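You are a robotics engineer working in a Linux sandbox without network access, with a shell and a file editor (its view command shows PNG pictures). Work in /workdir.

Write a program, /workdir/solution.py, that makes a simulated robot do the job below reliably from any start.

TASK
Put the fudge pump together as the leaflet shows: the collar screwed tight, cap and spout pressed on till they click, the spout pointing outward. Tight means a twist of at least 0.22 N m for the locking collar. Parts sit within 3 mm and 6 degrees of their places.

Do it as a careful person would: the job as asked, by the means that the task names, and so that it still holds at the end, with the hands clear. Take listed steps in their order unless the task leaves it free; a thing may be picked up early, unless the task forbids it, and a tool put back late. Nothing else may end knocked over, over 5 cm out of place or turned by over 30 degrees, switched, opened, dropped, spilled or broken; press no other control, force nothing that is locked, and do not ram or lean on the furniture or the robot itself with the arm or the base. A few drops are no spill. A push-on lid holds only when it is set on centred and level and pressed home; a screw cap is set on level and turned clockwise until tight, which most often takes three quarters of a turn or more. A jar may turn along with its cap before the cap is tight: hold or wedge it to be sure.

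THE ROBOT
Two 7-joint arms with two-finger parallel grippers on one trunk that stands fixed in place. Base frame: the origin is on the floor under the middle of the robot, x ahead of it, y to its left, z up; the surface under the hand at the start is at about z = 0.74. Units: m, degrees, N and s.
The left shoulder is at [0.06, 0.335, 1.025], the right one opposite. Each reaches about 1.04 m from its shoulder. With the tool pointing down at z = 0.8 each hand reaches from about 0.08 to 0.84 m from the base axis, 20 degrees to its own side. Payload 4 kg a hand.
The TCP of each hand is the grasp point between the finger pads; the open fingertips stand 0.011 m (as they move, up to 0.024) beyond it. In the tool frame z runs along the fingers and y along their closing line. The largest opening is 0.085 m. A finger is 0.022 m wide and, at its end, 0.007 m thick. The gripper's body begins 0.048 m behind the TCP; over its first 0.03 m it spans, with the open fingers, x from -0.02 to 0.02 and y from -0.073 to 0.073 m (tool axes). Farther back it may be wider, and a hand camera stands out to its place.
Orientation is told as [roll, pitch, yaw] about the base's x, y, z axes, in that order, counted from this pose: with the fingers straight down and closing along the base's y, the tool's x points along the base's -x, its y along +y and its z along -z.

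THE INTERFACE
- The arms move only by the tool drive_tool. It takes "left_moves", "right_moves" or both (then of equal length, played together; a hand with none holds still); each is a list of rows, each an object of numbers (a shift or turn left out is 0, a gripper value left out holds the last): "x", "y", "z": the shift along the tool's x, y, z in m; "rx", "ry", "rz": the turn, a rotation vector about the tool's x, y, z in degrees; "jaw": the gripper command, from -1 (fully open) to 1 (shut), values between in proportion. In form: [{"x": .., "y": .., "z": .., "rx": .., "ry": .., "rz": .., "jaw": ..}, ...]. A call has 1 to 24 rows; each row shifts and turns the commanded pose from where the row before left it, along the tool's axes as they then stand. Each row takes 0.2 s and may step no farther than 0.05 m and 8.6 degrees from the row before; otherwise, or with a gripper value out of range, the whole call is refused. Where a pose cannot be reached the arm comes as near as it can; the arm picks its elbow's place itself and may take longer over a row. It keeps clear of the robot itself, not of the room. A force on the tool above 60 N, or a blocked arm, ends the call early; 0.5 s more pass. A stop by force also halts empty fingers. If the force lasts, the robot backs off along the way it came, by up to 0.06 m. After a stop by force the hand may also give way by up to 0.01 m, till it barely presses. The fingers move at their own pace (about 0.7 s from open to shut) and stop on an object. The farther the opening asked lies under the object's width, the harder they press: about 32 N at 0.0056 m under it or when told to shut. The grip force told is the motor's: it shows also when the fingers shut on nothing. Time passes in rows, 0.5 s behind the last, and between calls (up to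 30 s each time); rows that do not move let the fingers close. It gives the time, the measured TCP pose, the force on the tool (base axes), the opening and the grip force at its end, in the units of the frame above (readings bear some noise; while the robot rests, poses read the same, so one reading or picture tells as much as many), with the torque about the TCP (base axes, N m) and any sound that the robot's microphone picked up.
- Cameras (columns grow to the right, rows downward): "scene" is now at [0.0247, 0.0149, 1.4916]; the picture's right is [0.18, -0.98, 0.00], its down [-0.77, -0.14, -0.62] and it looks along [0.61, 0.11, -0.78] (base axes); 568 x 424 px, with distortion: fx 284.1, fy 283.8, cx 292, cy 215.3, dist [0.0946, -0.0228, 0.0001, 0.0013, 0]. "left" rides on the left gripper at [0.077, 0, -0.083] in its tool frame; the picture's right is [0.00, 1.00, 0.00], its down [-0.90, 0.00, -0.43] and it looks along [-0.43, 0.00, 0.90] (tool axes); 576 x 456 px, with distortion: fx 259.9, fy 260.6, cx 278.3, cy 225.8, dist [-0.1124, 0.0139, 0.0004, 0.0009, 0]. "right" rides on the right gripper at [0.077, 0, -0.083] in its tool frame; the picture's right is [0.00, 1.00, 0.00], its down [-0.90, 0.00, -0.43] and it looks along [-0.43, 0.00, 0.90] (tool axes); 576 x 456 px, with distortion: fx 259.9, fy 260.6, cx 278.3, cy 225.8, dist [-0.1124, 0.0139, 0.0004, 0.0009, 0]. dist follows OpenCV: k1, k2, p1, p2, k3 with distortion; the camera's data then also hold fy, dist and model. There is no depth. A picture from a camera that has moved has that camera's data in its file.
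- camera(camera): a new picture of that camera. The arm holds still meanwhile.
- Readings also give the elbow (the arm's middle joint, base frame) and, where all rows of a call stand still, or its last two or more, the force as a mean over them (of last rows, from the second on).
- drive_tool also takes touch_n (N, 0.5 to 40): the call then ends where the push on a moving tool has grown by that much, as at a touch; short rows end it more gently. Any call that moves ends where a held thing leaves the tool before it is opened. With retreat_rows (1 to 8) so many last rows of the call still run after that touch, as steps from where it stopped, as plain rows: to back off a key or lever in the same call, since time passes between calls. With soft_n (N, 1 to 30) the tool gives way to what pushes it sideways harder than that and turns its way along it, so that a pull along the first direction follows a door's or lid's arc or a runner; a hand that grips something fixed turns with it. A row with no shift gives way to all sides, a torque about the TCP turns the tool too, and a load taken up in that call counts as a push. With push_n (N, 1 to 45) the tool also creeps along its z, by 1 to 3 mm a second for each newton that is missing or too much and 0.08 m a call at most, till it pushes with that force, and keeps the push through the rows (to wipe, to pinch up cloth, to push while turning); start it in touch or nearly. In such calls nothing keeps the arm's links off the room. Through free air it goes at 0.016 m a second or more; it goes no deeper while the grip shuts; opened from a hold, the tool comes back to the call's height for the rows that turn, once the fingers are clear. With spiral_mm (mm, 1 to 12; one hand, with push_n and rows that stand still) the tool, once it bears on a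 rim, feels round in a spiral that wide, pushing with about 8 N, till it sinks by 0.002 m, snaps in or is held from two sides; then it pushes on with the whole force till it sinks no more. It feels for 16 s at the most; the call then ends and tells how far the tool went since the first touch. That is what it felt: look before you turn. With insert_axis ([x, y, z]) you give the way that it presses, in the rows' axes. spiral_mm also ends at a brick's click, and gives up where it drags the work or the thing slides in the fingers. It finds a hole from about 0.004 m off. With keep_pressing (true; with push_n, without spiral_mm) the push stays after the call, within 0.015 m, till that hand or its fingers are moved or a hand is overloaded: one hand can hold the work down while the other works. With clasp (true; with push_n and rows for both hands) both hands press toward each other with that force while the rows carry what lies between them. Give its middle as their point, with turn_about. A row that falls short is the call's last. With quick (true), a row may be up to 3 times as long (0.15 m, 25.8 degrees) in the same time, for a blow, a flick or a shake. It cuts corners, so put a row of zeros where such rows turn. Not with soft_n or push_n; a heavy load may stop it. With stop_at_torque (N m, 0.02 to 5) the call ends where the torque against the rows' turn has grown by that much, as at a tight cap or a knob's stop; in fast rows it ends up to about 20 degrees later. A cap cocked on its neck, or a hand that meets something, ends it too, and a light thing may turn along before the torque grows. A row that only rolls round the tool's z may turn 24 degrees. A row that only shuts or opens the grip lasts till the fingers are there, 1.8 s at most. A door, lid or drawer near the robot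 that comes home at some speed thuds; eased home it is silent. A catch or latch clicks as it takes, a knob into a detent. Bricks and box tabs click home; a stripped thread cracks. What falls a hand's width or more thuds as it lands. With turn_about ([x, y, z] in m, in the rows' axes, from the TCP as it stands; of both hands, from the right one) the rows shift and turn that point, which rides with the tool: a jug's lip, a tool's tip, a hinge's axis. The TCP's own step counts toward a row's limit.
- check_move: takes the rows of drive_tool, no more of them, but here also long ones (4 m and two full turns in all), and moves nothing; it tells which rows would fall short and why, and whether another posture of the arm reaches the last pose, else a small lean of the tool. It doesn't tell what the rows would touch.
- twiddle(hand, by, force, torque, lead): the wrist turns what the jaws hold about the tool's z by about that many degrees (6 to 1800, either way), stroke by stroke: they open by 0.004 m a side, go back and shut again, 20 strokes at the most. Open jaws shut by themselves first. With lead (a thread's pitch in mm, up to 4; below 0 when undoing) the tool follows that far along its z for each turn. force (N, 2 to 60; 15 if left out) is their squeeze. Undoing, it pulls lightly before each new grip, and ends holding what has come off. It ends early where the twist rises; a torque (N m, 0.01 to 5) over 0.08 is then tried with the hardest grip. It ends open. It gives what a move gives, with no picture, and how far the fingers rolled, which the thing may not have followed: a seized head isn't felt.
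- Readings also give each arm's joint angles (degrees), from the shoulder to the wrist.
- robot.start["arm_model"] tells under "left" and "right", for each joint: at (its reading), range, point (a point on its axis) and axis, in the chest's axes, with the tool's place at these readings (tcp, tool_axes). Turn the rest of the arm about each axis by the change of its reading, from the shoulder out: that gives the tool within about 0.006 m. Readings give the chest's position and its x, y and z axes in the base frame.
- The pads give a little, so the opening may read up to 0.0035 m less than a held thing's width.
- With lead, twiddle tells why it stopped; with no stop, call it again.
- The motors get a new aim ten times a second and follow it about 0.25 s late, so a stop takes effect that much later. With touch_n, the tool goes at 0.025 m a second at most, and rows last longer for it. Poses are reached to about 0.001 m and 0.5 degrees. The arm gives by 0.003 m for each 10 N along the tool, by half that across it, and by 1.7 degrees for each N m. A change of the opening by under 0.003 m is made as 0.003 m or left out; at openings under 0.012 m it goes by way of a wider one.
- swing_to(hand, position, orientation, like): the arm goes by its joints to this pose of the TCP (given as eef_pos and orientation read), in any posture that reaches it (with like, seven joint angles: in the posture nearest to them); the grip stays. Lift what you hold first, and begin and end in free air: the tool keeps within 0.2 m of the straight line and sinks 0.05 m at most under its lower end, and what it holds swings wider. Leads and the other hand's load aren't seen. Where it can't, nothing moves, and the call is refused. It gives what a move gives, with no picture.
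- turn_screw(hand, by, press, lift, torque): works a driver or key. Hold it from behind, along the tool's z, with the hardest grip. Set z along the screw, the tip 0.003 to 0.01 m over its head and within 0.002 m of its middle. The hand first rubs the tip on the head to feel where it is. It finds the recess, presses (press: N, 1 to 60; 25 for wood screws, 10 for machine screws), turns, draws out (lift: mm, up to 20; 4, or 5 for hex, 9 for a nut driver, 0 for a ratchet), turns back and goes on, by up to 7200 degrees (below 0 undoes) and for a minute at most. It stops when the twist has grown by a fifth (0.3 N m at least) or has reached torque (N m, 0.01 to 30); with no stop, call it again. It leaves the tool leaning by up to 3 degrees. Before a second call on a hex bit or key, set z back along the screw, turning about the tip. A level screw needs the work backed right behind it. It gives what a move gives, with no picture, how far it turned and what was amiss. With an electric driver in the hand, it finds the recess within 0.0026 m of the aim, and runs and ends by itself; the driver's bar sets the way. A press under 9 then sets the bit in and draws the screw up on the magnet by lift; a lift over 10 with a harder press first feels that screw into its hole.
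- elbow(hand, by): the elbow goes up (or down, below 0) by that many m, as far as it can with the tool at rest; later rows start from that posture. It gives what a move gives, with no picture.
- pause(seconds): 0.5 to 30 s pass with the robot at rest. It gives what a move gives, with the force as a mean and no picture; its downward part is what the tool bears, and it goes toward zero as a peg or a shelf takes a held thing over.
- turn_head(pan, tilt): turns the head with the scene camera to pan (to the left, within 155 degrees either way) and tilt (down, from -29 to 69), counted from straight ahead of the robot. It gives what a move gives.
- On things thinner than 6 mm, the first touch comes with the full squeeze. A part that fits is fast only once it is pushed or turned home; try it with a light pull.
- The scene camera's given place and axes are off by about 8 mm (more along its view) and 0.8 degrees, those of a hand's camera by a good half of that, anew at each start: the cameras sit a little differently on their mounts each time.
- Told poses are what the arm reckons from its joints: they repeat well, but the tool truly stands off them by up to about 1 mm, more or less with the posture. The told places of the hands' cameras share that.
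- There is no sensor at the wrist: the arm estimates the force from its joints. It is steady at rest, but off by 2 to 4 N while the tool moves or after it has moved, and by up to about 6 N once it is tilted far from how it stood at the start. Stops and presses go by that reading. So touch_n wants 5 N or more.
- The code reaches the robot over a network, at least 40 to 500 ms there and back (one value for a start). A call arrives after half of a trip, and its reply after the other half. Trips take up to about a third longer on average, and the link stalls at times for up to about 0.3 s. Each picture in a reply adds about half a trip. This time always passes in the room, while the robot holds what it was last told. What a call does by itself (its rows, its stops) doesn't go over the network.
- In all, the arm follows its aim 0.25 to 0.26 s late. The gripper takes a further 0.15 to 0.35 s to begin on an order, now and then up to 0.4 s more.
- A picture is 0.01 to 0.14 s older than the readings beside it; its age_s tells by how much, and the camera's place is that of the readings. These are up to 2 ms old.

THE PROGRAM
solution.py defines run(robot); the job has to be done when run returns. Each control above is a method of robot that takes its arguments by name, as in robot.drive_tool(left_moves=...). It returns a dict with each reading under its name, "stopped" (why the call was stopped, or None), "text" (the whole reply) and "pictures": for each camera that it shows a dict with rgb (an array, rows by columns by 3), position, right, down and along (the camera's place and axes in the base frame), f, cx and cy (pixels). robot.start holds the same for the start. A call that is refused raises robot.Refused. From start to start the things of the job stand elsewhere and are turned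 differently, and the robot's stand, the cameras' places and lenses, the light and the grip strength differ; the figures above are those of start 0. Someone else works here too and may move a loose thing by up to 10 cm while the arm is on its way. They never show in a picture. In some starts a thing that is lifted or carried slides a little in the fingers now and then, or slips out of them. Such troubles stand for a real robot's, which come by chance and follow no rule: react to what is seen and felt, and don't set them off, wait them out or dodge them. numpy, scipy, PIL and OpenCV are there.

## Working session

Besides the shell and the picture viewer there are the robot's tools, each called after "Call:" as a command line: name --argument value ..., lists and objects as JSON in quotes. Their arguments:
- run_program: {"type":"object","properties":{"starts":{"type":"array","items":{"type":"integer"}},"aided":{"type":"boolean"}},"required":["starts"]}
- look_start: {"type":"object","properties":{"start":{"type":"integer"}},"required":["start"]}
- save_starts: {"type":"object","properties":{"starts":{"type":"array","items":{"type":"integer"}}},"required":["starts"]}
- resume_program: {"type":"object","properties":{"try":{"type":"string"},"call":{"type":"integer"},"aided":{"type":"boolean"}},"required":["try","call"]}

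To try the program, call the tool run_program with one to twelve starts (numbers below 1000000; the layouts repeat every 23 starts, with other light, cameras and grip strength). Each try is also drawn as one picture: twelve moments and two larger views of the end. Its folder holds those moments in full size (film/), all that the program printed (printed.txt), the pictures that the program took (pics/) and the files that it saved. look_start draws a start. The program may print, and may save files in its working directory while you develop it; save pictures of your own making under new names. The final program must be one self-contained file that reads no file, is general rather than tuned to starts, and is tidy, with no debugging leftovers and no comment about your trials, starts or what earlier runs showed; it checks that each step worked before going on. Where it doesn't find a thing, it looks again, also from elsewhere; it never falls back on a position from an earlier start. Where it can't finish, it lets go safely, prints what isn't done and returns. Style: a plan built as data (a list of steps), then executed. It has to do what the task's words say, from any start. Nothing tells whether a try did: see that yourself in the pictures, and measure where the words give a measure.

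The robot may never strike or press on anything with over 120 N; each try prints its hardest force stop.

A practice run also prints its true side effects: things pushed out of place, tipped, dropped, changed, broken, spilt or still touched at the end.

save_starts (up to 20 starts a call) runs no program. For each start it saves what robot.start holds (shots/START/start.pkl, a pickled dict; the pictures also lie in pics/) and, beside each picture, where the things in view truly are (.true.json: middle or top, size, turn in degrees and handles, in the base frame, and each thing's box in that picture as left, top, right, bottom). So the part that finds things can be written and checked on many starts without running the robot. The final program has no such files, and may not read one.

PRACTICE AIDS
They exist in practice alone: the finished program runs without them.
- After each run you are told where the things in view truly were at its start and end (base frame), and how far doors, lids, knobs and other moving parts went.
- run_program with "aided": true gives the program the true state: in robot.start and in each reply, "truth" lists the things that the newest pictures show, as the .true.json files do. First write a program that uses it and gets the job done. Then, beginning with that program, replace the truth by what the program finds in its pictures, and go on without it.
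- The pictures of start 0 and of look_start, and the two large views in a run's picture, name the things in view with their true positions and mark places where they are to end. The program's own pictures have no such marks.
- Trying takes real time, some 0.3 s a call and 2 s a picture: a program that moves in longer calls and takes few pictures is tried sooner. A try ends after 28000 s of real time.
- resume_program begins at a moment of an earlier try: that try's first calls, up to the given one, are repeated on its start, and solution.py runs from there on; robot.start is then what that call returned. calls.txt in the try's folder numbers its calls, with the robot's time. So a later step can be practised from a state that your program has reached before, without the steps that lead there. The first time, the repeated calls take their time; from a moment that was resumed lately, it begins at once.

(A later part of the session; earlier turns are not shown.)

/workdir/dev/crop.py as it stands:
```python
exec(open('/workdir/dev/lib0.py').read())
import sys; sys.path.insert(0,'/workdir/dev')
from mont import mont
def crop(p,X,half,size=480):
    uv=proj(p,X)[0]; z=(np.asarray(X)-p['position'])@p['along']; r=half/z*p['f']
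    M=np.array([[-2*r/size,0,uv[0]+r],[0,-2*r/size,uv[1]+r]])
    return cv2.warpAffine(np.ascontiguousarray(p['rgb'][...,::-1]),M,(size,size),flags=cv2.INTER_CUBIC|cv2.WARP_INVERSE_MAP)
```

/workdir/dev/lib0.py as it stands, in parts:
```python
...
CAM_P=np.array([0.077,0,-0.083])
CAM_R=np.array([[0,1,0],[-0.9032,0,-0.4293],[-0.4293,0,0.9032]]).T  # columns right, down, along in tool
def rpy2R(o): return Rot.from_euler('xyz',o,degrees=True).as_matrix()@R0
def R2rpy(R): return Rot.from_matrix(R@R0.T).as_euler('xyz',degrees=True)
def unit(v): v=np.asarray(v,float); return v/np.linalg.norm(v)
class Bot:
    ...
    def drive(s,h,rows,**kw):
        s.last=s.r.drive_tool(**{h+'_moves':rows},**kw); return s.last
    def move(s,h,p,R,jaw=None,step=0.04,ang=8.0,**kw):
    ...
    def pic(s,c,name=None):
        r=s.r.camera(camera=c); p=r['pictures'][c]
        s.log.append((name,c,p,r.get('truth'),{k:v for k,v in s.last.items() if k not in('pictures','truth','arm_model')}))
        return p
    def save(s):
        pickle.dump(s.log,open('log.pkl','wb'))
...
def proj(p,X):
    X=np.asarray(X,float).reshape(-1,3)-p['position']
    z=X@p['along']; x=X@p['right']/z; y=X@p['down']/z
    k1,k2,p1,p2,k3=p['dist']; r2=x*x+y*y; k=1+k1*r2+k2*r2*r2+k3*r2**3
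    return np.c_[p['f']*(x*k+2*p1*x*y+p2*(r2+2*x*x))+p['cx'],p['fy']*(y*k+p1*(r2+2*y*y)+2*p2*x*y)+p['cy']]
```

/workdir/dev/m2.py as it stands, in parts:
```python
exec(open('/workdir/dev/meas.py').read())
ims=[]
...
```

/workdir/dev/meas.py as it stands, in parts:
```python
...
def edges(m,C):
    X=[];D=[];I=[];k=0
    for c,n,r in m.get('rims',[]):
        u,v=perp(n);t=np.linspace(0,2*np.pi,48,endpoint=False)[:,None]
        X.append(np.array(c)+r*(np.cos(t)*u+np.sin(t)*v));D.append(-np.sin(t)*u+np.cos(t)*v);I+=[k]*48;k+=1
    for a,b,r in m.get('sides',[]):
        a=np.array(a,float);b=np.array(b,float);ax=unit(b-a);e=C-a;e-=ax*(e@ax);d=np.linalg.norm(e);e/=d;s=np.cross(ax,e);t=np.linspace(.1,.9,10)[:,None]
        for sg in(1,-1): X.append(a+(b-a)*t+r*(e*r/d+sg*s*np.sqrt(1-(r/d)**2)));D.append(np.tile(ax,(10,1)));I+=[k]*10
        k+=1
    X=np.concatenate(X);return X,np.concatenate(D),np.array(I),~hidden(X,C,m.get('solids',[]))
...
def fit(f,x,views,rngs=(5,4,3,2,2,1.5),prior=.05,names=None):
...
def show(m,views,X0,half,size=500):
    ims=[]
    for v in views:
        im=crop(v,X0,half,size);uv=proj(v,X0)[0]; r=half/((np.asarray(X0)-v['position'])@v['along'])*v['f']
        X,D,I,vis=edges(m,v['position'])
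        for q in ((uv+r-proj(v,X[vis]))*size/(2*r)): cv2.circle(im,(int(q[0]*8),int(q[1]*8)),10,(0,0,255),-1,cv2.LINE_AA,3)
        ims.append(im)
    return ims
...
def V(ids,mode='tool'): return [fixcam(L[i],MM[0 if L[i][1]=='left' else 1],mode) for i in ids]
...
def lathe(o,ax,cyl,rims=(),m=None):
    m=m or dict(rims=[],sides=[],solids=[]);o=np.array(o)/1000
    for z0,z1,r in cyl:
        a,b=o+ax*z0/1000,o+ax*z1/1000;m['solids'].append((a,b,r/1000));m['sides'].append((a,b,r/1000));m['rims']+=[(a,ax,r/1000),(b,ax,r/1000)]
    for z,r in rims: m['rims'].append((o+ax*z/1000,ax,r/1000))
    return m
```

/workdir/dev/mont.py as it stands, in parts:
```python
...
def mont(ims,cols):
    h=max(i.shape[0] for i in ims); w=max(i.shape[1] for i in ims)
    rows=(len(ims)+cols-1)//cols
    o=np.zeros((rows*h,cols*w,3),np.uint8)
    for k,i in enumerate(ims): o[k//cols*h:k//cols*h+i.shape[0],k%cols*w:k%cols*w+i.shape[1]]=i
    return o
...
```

View /workdir/pics/a.png

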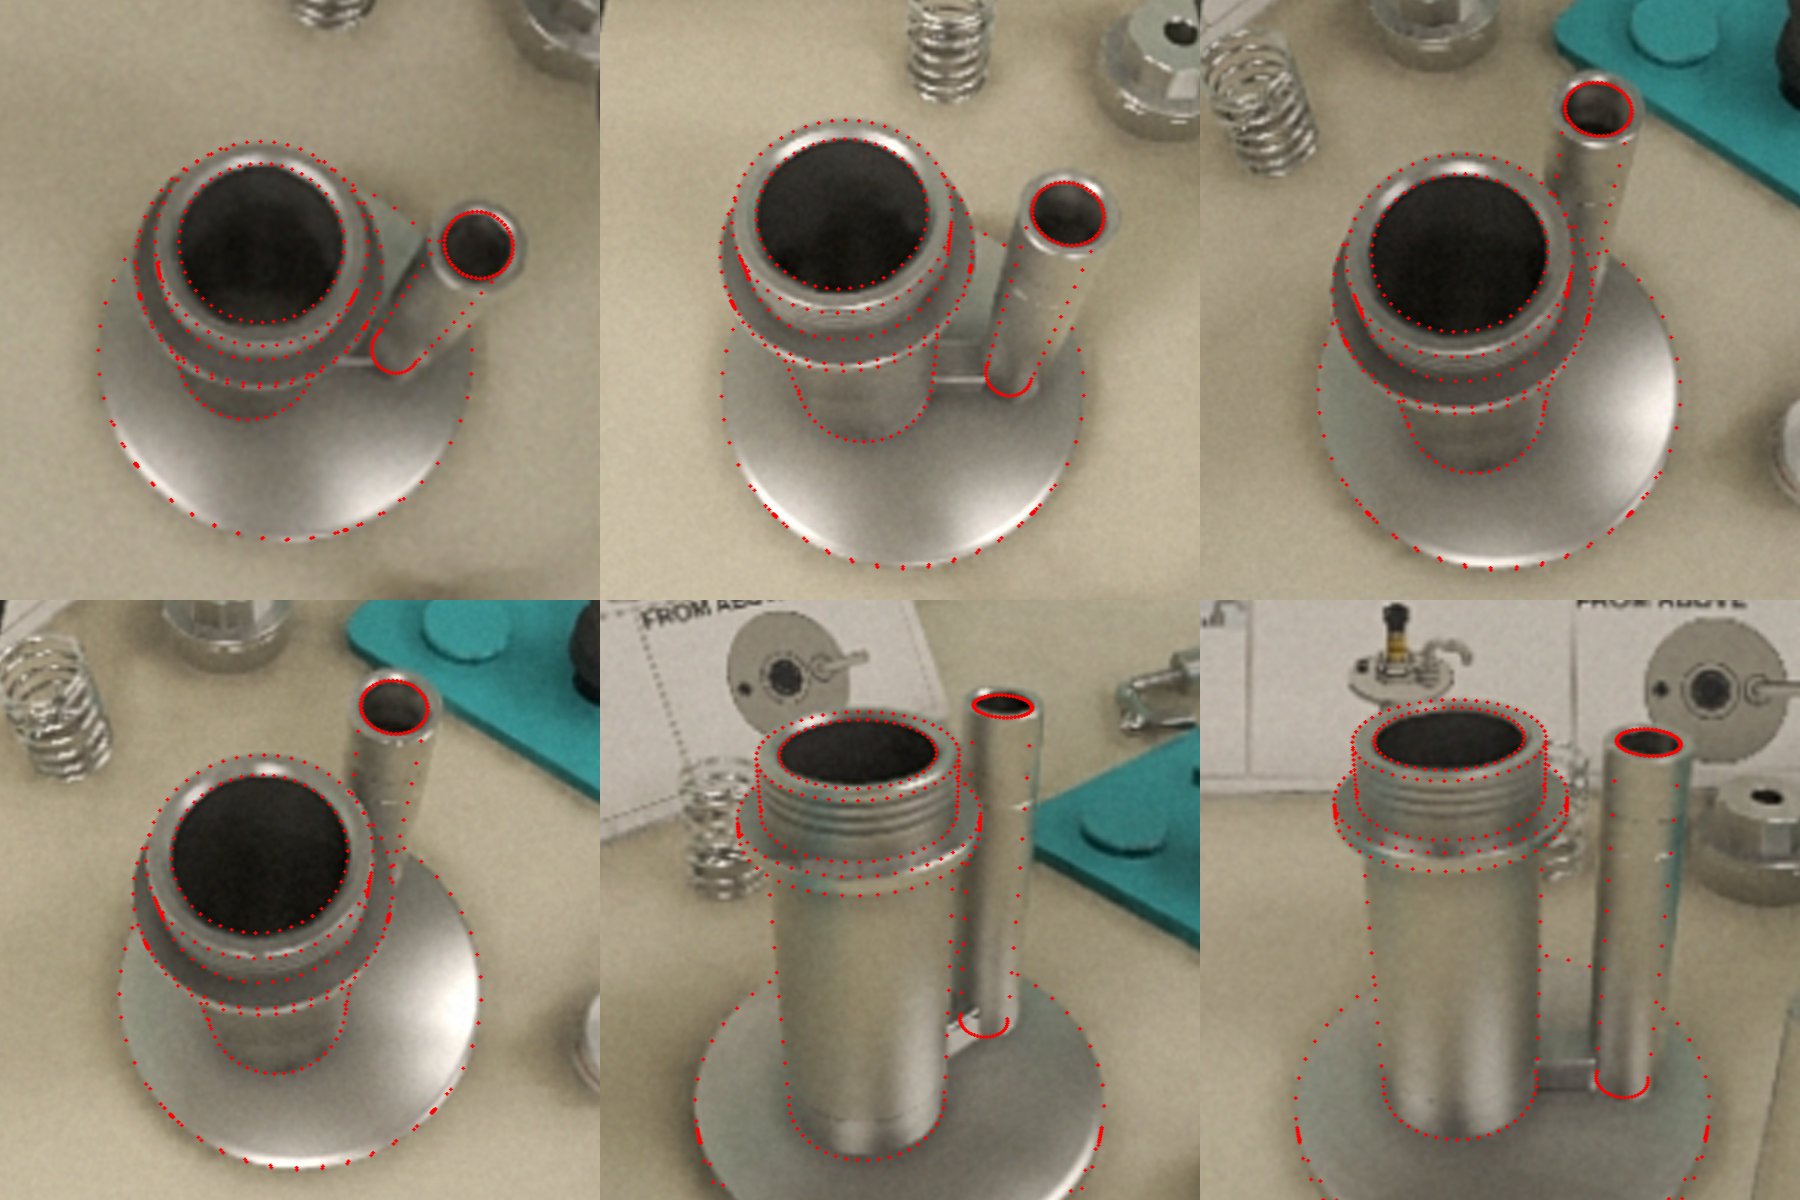

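View /workdir/pics/b.png

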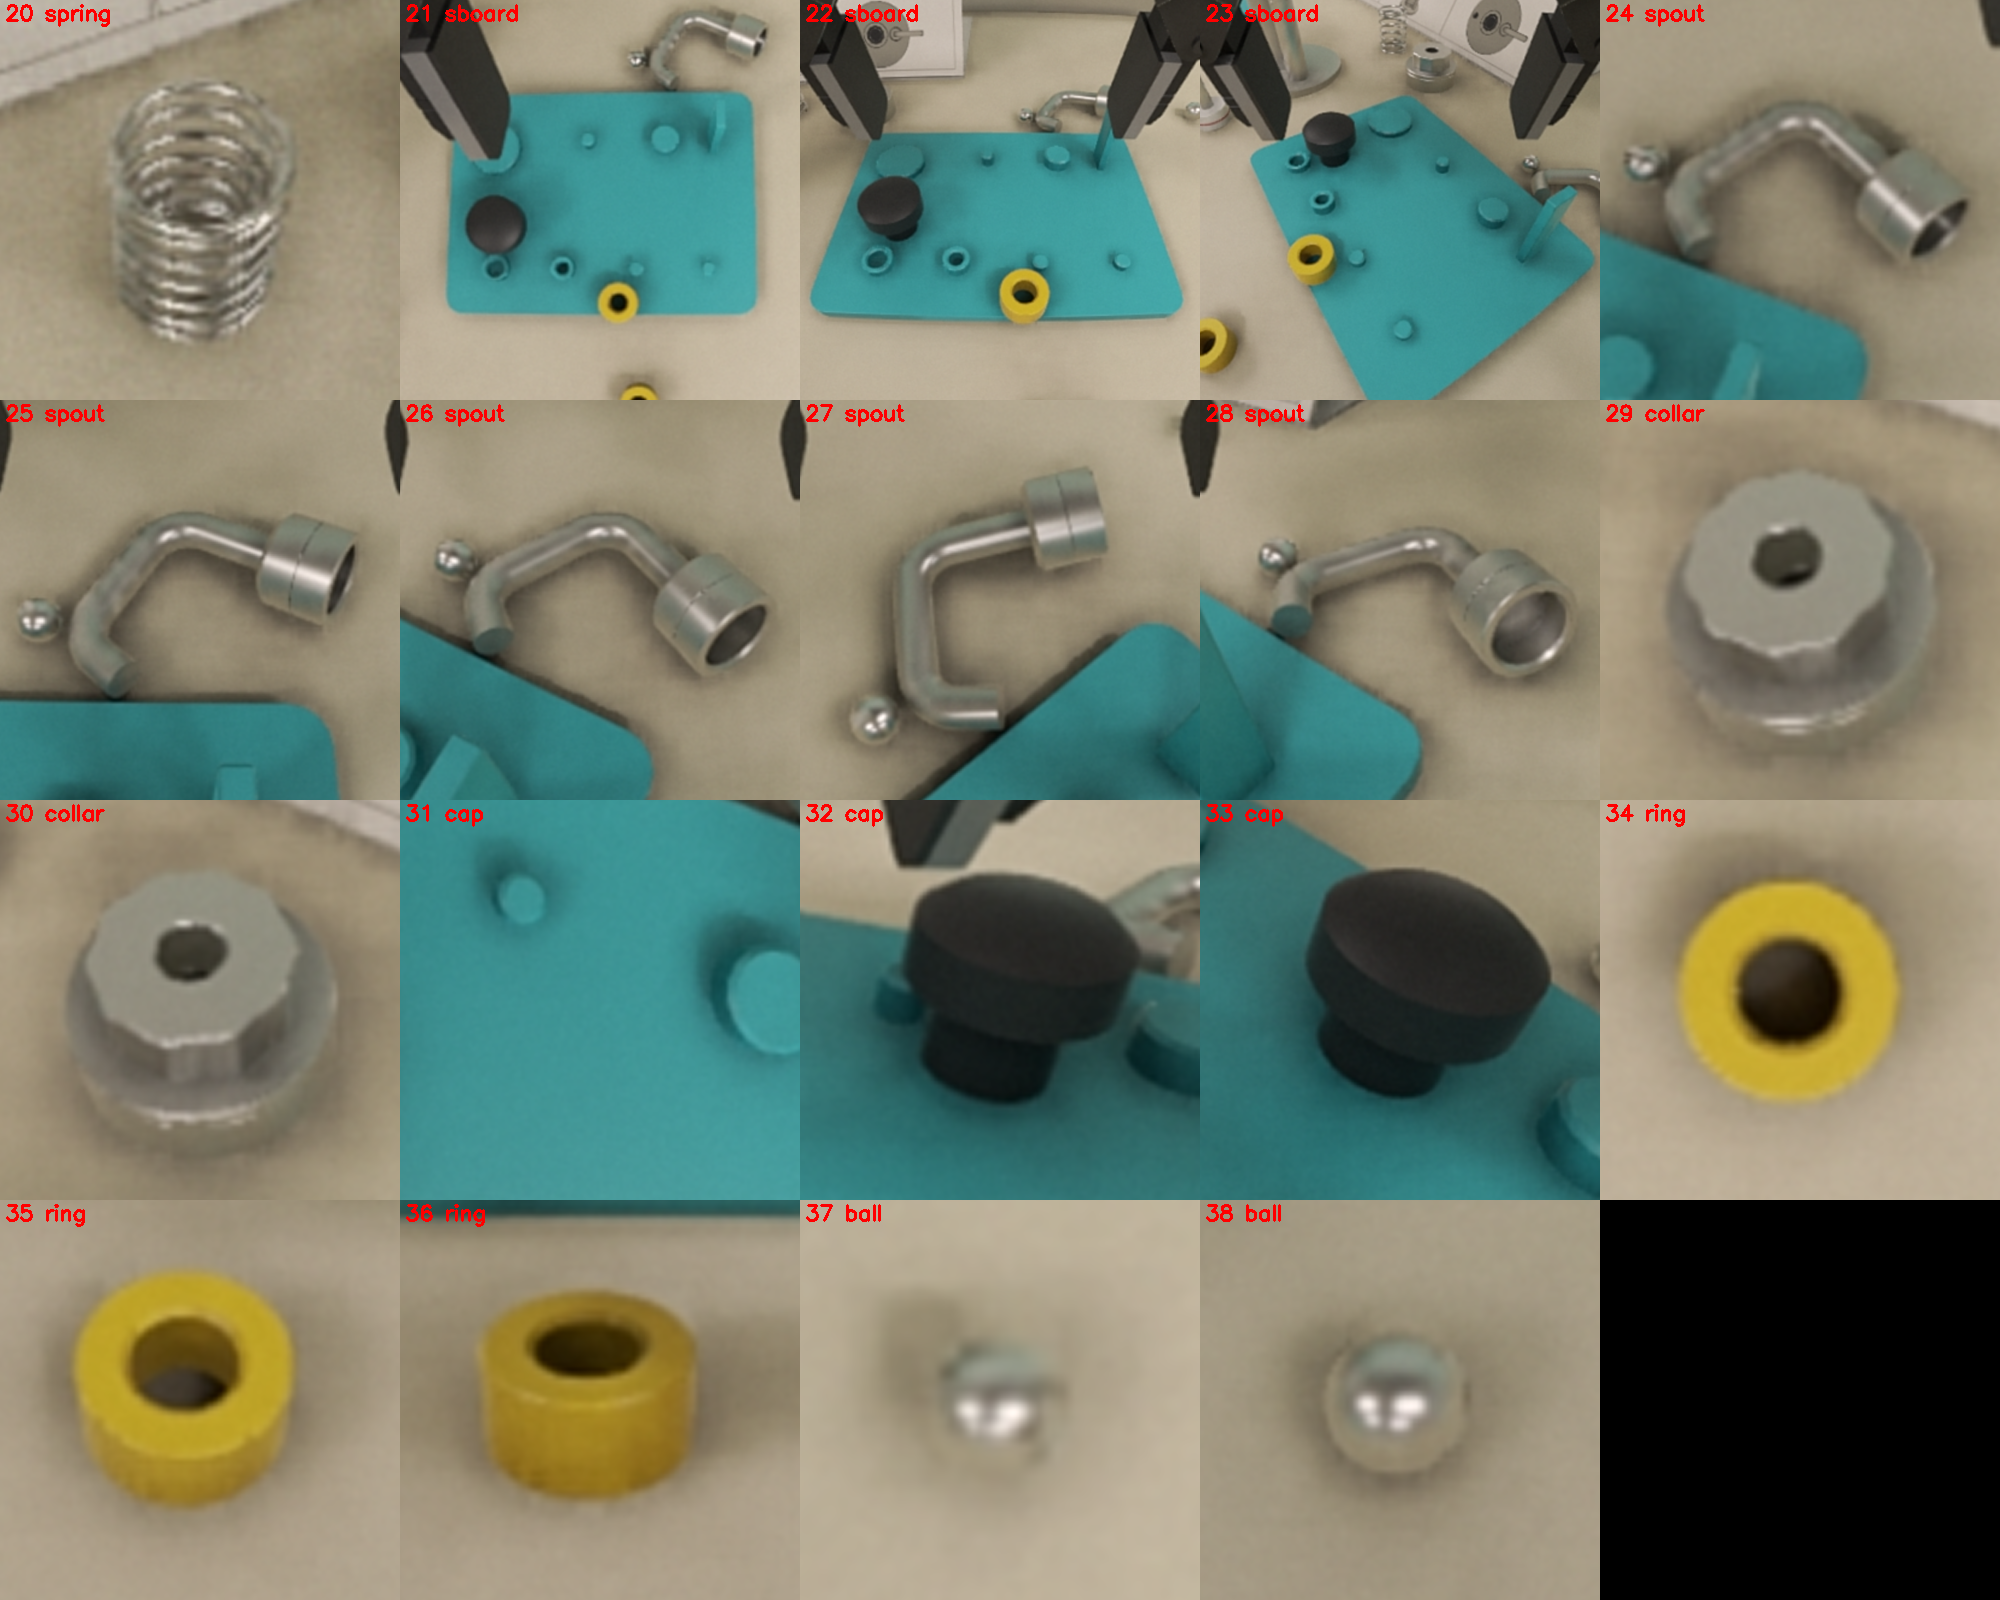

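```bash
cd /workdir; sed -i 's/np.sqrt(1-(r\/d)\*\*2)/np.sqrt(max(0,1-(r\/d)**2))/; s/X,D,I,vis=edges(m,v\[.position.\])$/X,D,I,vis=edges(m,v["position"])/' dev/meas.py; rm pics/a.png pics/b.png; python3 dev/m2.py | tail -6
```

```text
res [0.27, 0.47, 0.28] by edge [(28, 0.27), (84, 0.48), (35, 0.73), (127, 0.47), (144, 0.27), (51, 0.26), (56, 0.47)]
{'px': 770.06, 'py': -18.05, 'h1': 18.95, 'r1': 26.76, 'r2': 19.03, 'h2': 33.64, 'ri': 6.24}
res [1.01, 0.25, 0.26, 0.5] by edge [(109, 0.5), (99, 0.28), (162, 0.49), (47, 0.28), (80, 0.26)]
{'px': 679.09, 'py': -154.0, 'h1': 18.2, 'r1': 11.32, 'r2': 18.82, 'h2': 29.3}
res [0.38, 0.27, 0.49] by edge [(51, 0.77), (140, 0.27), (144, 0.26), (40, 0.52)]
{'px': 509.29, 'py': -172.5, 'h1': 14.12, 'r1': 12.56, 'ri': 6.27}
```

View /workdir/pics/a.png

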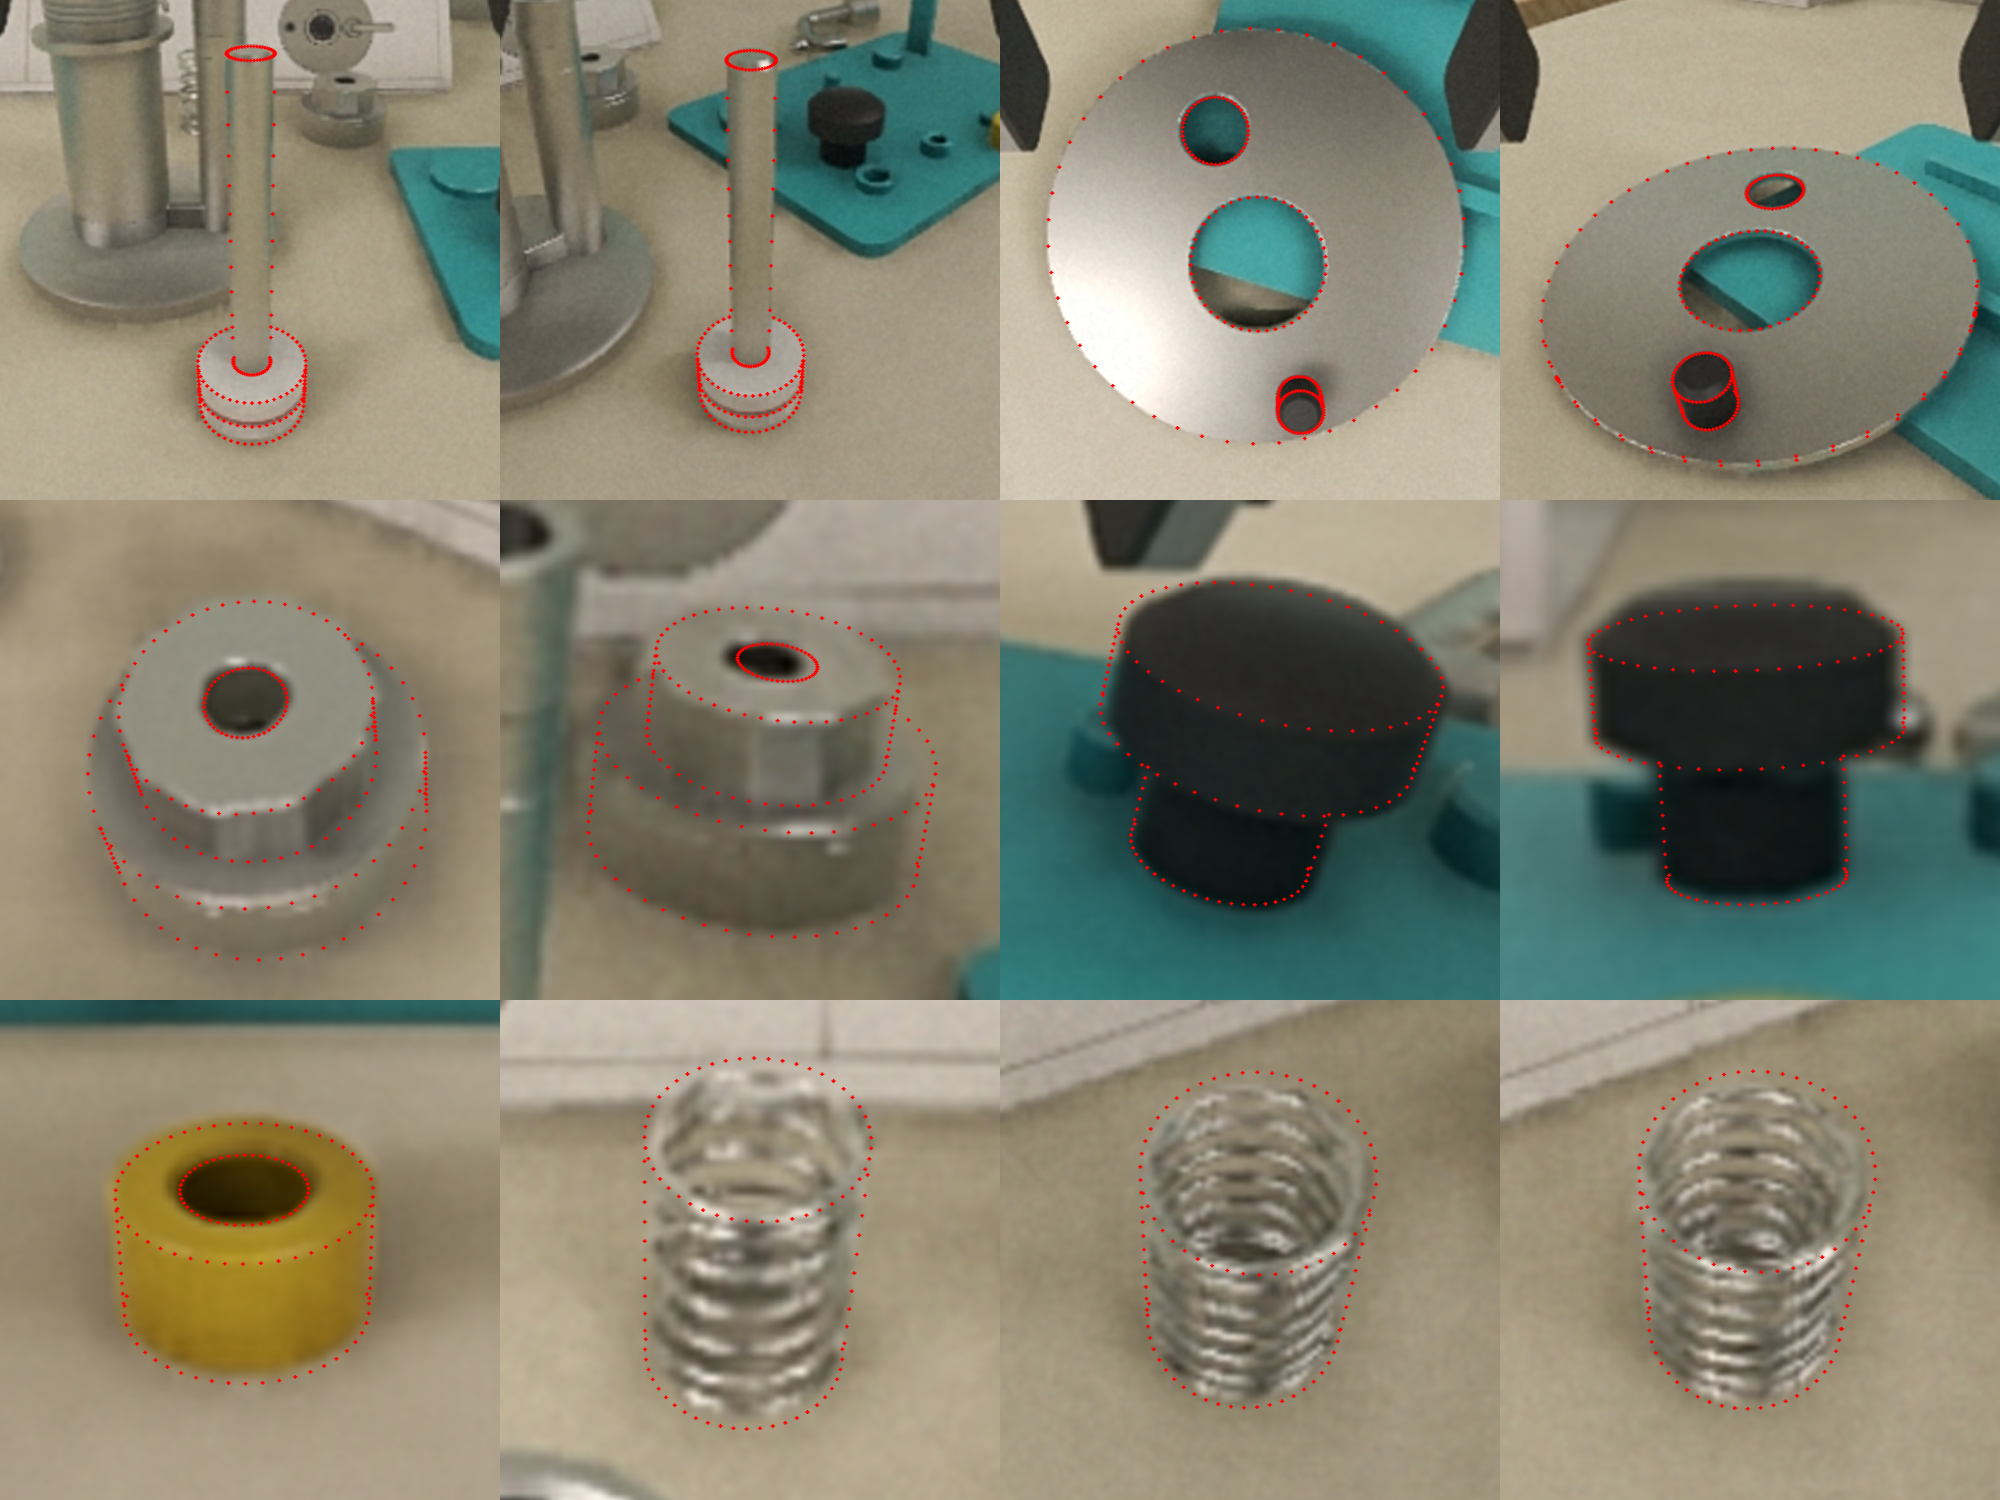

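View /workdir/pics/b.png

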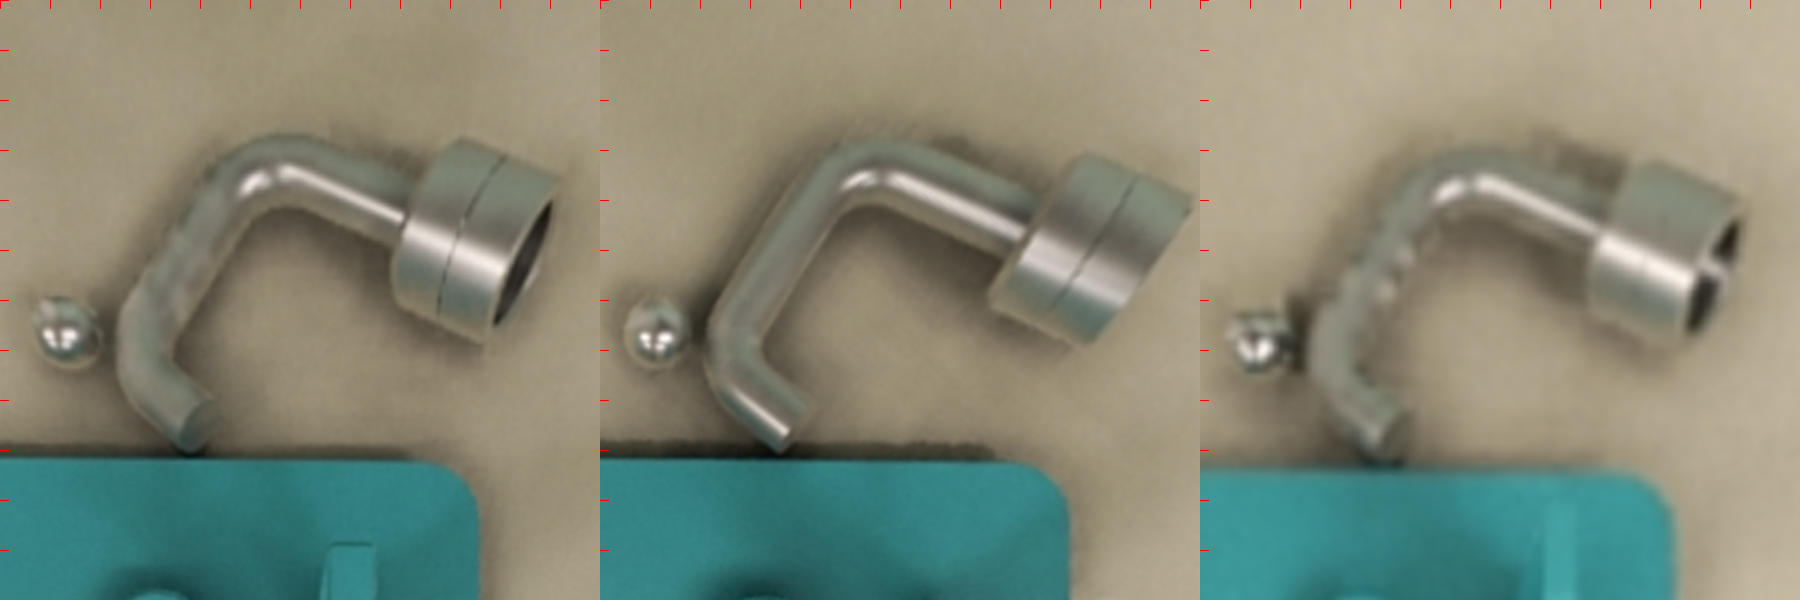

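```bash
cd /workdir; cat > dev/m3.py <<'E'
exec(open('/workdir/dev/meas.py').read())
ex=np.array([-.857,.515,-.03]);ez=np.array([.505,.841,-.19]);ez=unit(ez-unit(ex)*(ez@unit(ex)));ex=unit(ex);Rs=np.c_[ex,np.cross(ez,ex),ez]
o0=np.array([761,-219,751])-Rs@[24,0,35]
def spout(x):
    hs,rs,ri,rp,za,zb,xa,xb,zt,rn=x[6:]
    R=Rot.from_rotvec(x[3:6],degrees=True).as_matrix()@Rs;o=o0+x[:3]
    m=lathe(o,R[:,2],[(0,hs,rs)],[(0,ri)])
    for a,b,r in (((0,0,hs),(0,0,54),rp),((10,0,za),(44,0,zb),rp),((xa,0,52),(xb,0,zt),rn)):
        a,b=(o+R@a)/1000,(o+R@b)/1000;m['sides'].append((a,b,r/1000));m['solids'].append((a,b,r/1000))
    m['rims'].append((b,unit(b-a),r/1000))
    return m
vs=V([24,25,26,27,28]);x=fit(spout,[0]*6+[20,14.5,11,6.5,63,60,53,56,40,6],vs,rngs=(8,6,5,4,3,2,2,1.5),prior=.3,names='x y z a b c hs rs ri rp za zb xa xb zt rn')
R=Rot.from_rotvec(x[3:6],degrees=True).as_matrix()@Rs;print(R,o0+x[:3],o0+x[:3]+R@[24,0,35])
ims=show(spout(x),vs[1:4],[.761,-.219,.751],.055,500)
def rect(v,c,yaw,w,h,z,s=.0005):
    g=np.mgrid[0:h,0:w];a=np.radians(yaw);e=np.array([np.cos(a),np.sin(a),0]);f=np.array([-e[1],e[0],0])
    X=np.array([c[0],c[1],z])+((g[1]-w/2)*s)[...,None]*e-((g[0]-h/2)*s)[...,None]*f
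    u=proj(v,X).reshape(h,w,2).astype(np.float32);im=cv2.remap(np.ascontiguousarray(v['rgb'][...,::-1]),u[...,0],u[...,1],cv2.INTER_CUBIC)
    for k in range(-12,13,2):
        cv2.putText(im,str(k*10),(w//2+k*20-10,12),0,.35,(0,0,255));cv2.line(im,(w//2+k*20,14),(w//2+k*20,h),(0,0,255) if k==0 else (160,160,160));cv2.putText(im,str(k*10),(0,h//2-k*20+4),0,.35,(0,0,255));cv2.line(im,(25,h//2-k*20),(w,h//2-k*20),(160,160,160))
    return im
ims+=[rect(V([21])[0],(.65,-.145),-90,500,400,.748),rect(V([22])[0],(.65,-.145),-90,500,400,.748),rect(V([17])[0],(.599,.349),-107,500,400,.748)]
cv2.imwrite('pics/a.png',mont(ims,3))
E
python3 dev/m3.py
```

```text
res [0.53, 0.43, 0.44, 0.7, 0.49] by edge [(165, 0.71), (106, 0.53), (177, 0.49), (185, 0.32), (67, 0.4), (74, 0.71), (74, 0.54), (79, 0.59)]
{'x': -0.06, 'y': -0.38, 'z': -1.67, 'a': 2.83, 'b': -1.78, 'c': 2.49, 'hs': 20.49, 'rs': 13.46, 'ri': 11.08, 'rp': 5.69, 'za': 59.6, 'zb': 61.9, 'xa': 51.99, 'xb': 54.44, 'zt': 41.66, 'rn': 6.14}
[[-0.88  0.04  0.48]
 [ 0.48  0.13  0.87]
 [-0.03  0.99 -0.13]] [ 763.63 -261.09  756.7 ] [ 759.32 -219.22  751.29]
```

View /workdir/pics/a.png

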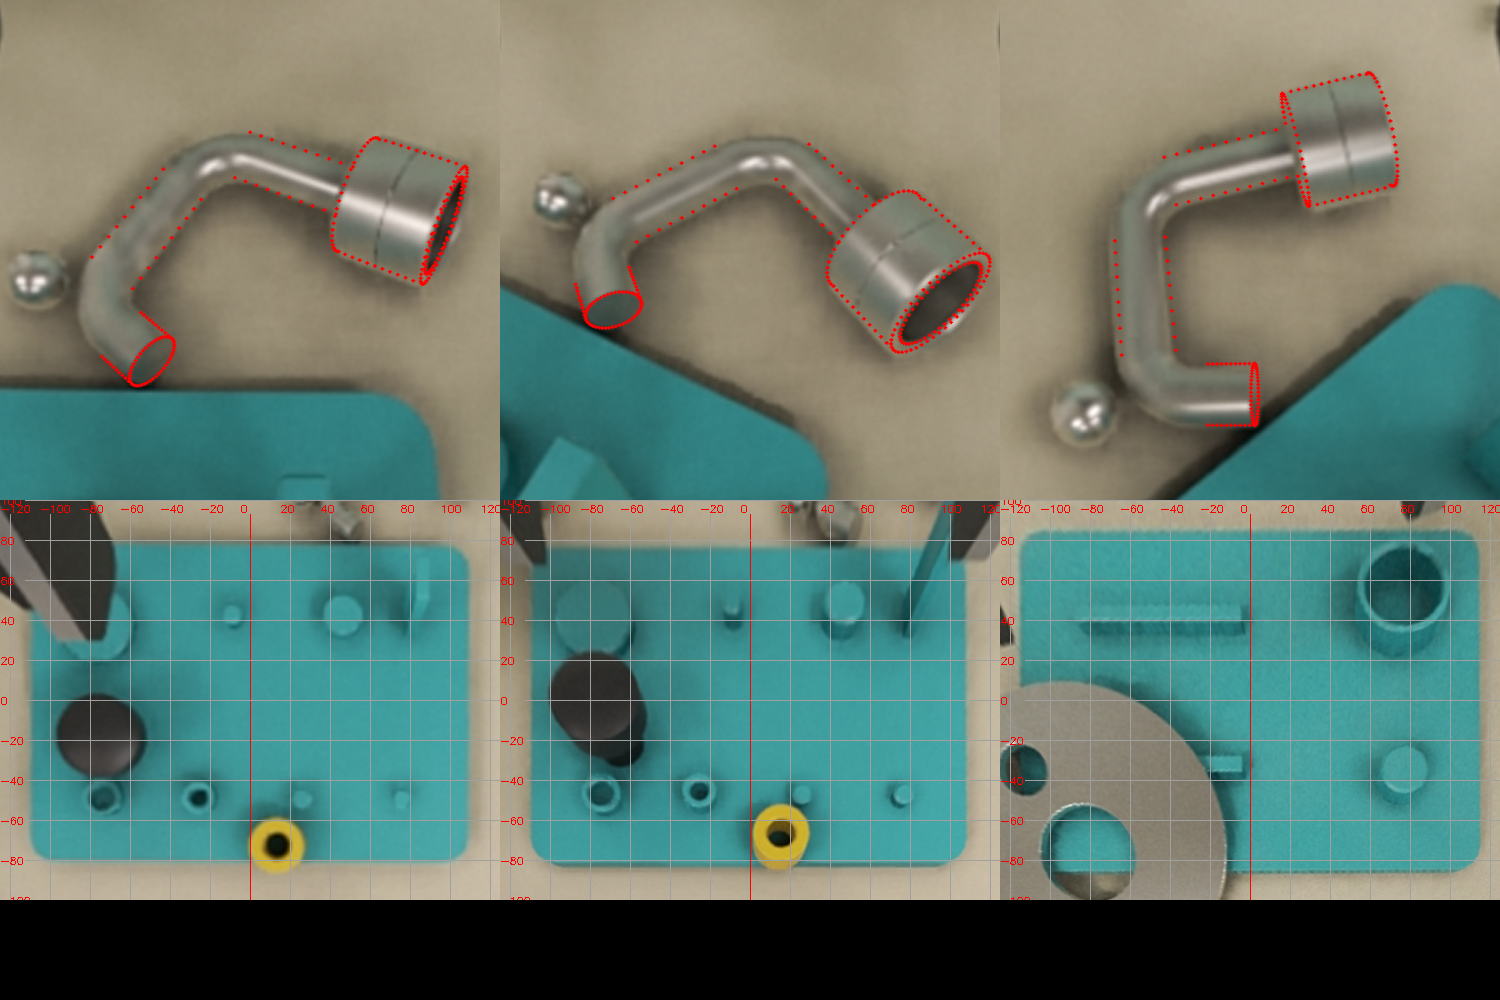

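```bash
cd /workdir; cat > dev/kin.py <<'E'
def turn(axis, angle):
    """Rotation matrices about unit axes by angles in degrees."""
    vector = np.asarray(axis, float) * np.asarray(angle, float)[..., None]
    return Rot.from_rotvec(vector.reshape(-1, 3), degrees=True).as_matrix().reshape(vector.shape + (3,))


def frame(rotation=np.eye(3), place=(0, 0, 0)):
    """4 x 4 poses from rotations and places."""
    rotation, place = np.asarray(rotation, float), np.asarray(place, float)
    pose = np.zeros(np.broadcast_shapes(rotation.shape[:-2], place.shape[:-1]) + (4, 4))
    pose[..., :3, :3], pose[..., :3, 3], pose[..., 3, 3] = rotation, place, 1
    return pose


class Kinematics:
    def __init__(self, start, side):
        model = start["arm_model"][side]
        chest = np.array(start["chest position"])
        self.at = np.array(model["at"])
        self.low, self.high = np.array(model["range"]).T + np.array([[1], [-1]]) * [10, 6, 10, 7, 10, 3, 14]
        self.points = np.array(model["point"]) + chest
        self.axes = np.array(model["axis"]) / np.linalg.norm(model["axis"], axis=1, keepdims=True)
        self.tool = frame(np.array(model["tool_axes"]).T, model["tcp"] + chest)

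    def forward(self, joints):
        joints = np.atleast_2d(joints)
        rotation, shift = np.tile(np.eye(3), (len(joints), 1, 1)), np.zeros((len(joints), 3))
        points, axes = [], []
        for point, axis, angle in zip(self.points, self.axes, (joints - self.at).T):
            points.append(rotation @ point + shift)
            axes.append(rotation @ axis)
            rotation = rotation @ turn(axis, angle)
            shift = points[-1] - rotation @ point
        return frame(rotation, shift) @ self.tool, np.stack(points, 1), np.stack(axes, 1)

    def inverse(self, poses, seeds, rounds=40):
        joints = np.clip(np.array(np.broadcast_to(seeds, (len(poses), 7)), float), self.low, self.high)
        for k in range(rounds + 1):
            now, points, axes = self.forward(joints)
            spin = Rot.from_matrix(poses[:, :3, :3] @ now[:, :3, :3].transpose(0, 2, 1)).as_rotvec()
            error = np.c_[poses[:, :3, 3] - now[:, :3, 3], 0.25 * spin]
            if k == rounds:
                return joints, np.linalg.norm(error, axis=1) < 0.001
            jac = np.concatenate([np.cross(axes, now[:, None, :3, 3] - points), 0.25 * axes], 2)
            pull = np.zeros_like(joints)
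            pull[:, 2] = -np.radians(joints[:, 2]) * (0.3 if k < rounds - 10 else 0)
            push = (jac @ error[..., None])[..., 0] + 1e-3 * pull
            free = ~((joints <= self.low) & (push < 0) | (joints >= self.high) & (push > 0))
            jac = jac * free[..., None]
            step = np.linalg.solve(jac @ jac.transpose(0, 2, 1) + 1e-3 * np.eye(7), (push * free)[..., None])[..., 0]
            step *= 0.5 / np.maximum(np.abs(step).max(1, keepdims=True), 0.5)
            joints = np.clip(joints + np.degrees(step), self.low, self.high)

    def postures(self, poses):
        """Elbow-up joint angles for poses, two ways each."""
        to = poses[:, :2, 3] - self.points[1, :2]
        bearing = np.degrees(np.arctan2(to[:, 1], to[:, 0])) * self.axes[0, 2]
        out = []
        for roll in (90, -90):
            seeds = np.tile([0., 45, 0, 65, 0, 65, roll], (len(poses), 1)); seeds[:, 0] = bearing
            out.append(self.inverse(poses, seeds))
        return np.stack([o[0] for o in out], 1), np.stack([o[1] for o in out], 1)


def down(yaw=0,pitch=0,roll=0): return rpy2R([roll,pitch,yaw])
class Bot2(Bot):
    def __init__(s,robot):
        super().__init__(robot); s.k={h:Kinematics(robot.start,h) for h in('left','right')} if 'arm_model' in robot.start else KIN
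    def swing(s,h,p,R,pick=None):
        J,ok=s.k[h].postures(frame(R,p)[None]); J=J[0][ok[0]]
        if not len(J): print('NOIK',h,p,R2rpy(R)); return
        q=np.array(s.last[h+'_joint angles']); j=J[np.argmin(np.abs(J[:,2])*3+np.abs(J-q).sum(1)*.2)]
        t=s.last['time']
        s.last=s.r.swing_to(hand=h,position=[float(x) for x in p],orientation=[float(x) for x in R2rpy(R)],like=[float(x) for x in j])
        print('swing',h,np.round(p,4),'err',np.round((s.pose(h)[0]-p)*1000,1),'want',np.round(j),'got',s.last[h+'_joint angles'],'dt',round(s.last['time']-t,1),s.last['stopped'])
    def st(s,h,tag=''):
        r=s.last; ex={k:v for k,v in r.items() if not k.startswith(('left','right','chest','head','truth','pictures','text','time','arm_')) and v}
        print(tag,'t',r['time'],r[h+'_eef_pos'],r[h+'_orientation'],'F',r[h+'_contact_force'],'M',r[h+'_moment'],'w',r[h+'_gripper_width'],r[h+'_finger_force'],ex or '')
    def jaw(s,h,w):
        return s.drive(h,[dict(jaw=float(np.clip(1-2*w/0.085,-1,1)))])
E
cat > dev/e3.py <<'E'
def run(robot):
    b=Bot2(robot); h='left'
    def camerr():
        p=b.pic(h); print('   cam->tcp',np.round(p['position']-np.c_[p['right'],p['down'],p['along']]@CAM_R.T@CAM_P,4),p['age_s'])
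    b.swing('right',[0.35,-0.5,1.05],down(20))
    b.swing(h,[0.42,0.15,0.9],down(0)); b.st(h); camerr()
    for k in range(2): b.last=robot.pause(seconds=0.5); b.st(h,'pause')
    camerr()
    b.drive(h,[dict(y=0.04)]*2); b.st(h,'+80'); camerr()
    for k in range(2): b.last=robot.pause(seconds=0.5); b.st(h,'pause')
    camerr()
    for k in range(3): b.drive(h,[dict(y=0.)]); b.st(h,'zero')
    for k in range(3): b.drive(h,[dict(y=0.0004)]); b.st(h,'+.4')
    camerr()
    b.drive(h,[dict(y=-0.04)]*2); b.st(h,'-80'); camerr()
    for w in (0.085,0.06,0.04,0.02,0.0):
        b.jaw(h,w); b.st(h,f'jaw {w}')
        b.move(h,[0.42,0.15,0.775],down(0))
        b.drive(h,[dict(z=0.002)]*15,touch_n=6); b.st(h,'touch')
        b.last=robot.pause(seconds=0.5); b.st(h,'pause')
        b.drive(h,[dict(z=-0.01)]); b.st(h,'up')
        b.pic(h,'w')
    b.move(h,[0.42,0.15,0.95],down(0))
    b.swing(h,[0.65,0.19,0.92],down(90))
    b.move(h,[0.65,0.19,0.78],down(90))
    b.drive(h,[dict(x=0.003)]*24,touch_n=15); b.st(h,'pushbody'); print(b.last['text'])
    b.drive(h,[dict(x=-0.02)])
    b.move(h,[0.65,0.19,0.92],down(90))
    b.swing(h,[0.45,0.1,0.95],down(-90))
    b.swing(h,[0.45,0.1,0.95],rpy2R([0,-90,0]))
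    b.swing(h,[0.45,0.0,0.95],rpy2R([90,0,0])@Rot.from_euler('z',90,degrees=True).as_matrix() if 0 else rpy2R([0,-90,-90]))
    b.save()
E
cat dev/lib0.py dev/kin.py dev/e3.py > solution.py; python3 -c "
exec(open('solution.py').read())
d=pickle.load(open('shots/0/start.pkl','rb'))
np.set_printoptions(precision=0,suppress=True,linewidth=200)
for h in ('left','right'):
    k=Kinematics(d,h); sg=1 if h=='left' else -1
    P=np.array([frame(down(y*sg,p),[x,yy*sg,z]) for x,yy,z,y,p in [(.65,.1,.9,0,0),(.65,.1,.9,-22,0),(.65,.1,.9,90,0),(.65,.1,.9,180,0),(.65,-.05,.9,0,0),(.45,.1,.95,0,-90),(.45,0,.95,-90,-90),(.85,.1,.77,0,-30)]])
    t=time.time();J,ok=k.postures(P);print(time.time()-t)
    for j,o in zip(J,ok): print(j[0],j[1],o)
"
```

```text
0.018754959106445312
[ 21.  51.  -0.  53.   0.  76. 159.] [  48.   78.  105.   63.  -88.  108. -161.] [ True False]
[  5.  59. -48.  52.  40.  83. 161.] [  38.   55.   44.   54.  -35.   81. -161.] [ True  True]
[21. 51.  0. 53. -0. 76. 69.] [21. 51. -1. 53.  0. 76. 69.] [ True  True]
[ 21.  51.   0.  53.  -0.  76. -21.] [ 21.  51.  -0.  53.   0.  76. -21.] [ True  True]
[ 33.  67.  -0.  19.   0.  94. 147.] [  61.   82.  112.   61. -100.  106. -161.] [ True False]
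[ 55.  62. -21. 138. 107. 114. -11.] [  34.   54.  -46.  138.  -65. -114. -161.] [False False]
[  27.   58.   34.  115.   78. -114.  161.] [  2.  56.  -1. 116. -93.  89.  -8.] [False  True]
[ 20.  69.  -1.  47.  17.  37. 149.] [  43.   83.   78.   57.  -88.   53. -161.] [ True False]
0.017644882202148438
[ 21.  51.  -0.  53.   0.  76. 159.] [  48.   78.  105.   63.  -88.  108. -161.] [ True False]
[  5.  59. -49.  52.  40.  83. 161.] [  38.   55.   44.   54.  -35.   81. -161.] [ True  True]
[21. 51.  0. 53. -0. 76. 69.] [21. 51. -1. 53.  0. 76. 69.] [ True  True]
[ 21.  51.   0.  53.  -0.  76. -21.] [ 21.  51.  -0.  53.   0.  76. -21.] [ True  True]
[ 33.  67.  -0.  19.   0.  94. 147.] [  61.   82.  112.   61. -100.  107. -161.] [ True False]
[ 55.  62. -21. 138. 107. 114. -11.] [  34.   54.  -46.  138.  -65. -114. -161.] [False False]
[  27.   58.   34.  115.   78. -114.  161.] [  2.  56.  -1. 116. -93.  89.  -8.] [False  True]
[ 20.  69.  -1.  47.  17.  37. 149.] [  43.   83.   78.   57.  -88.   53. -161.] [ True False]
```

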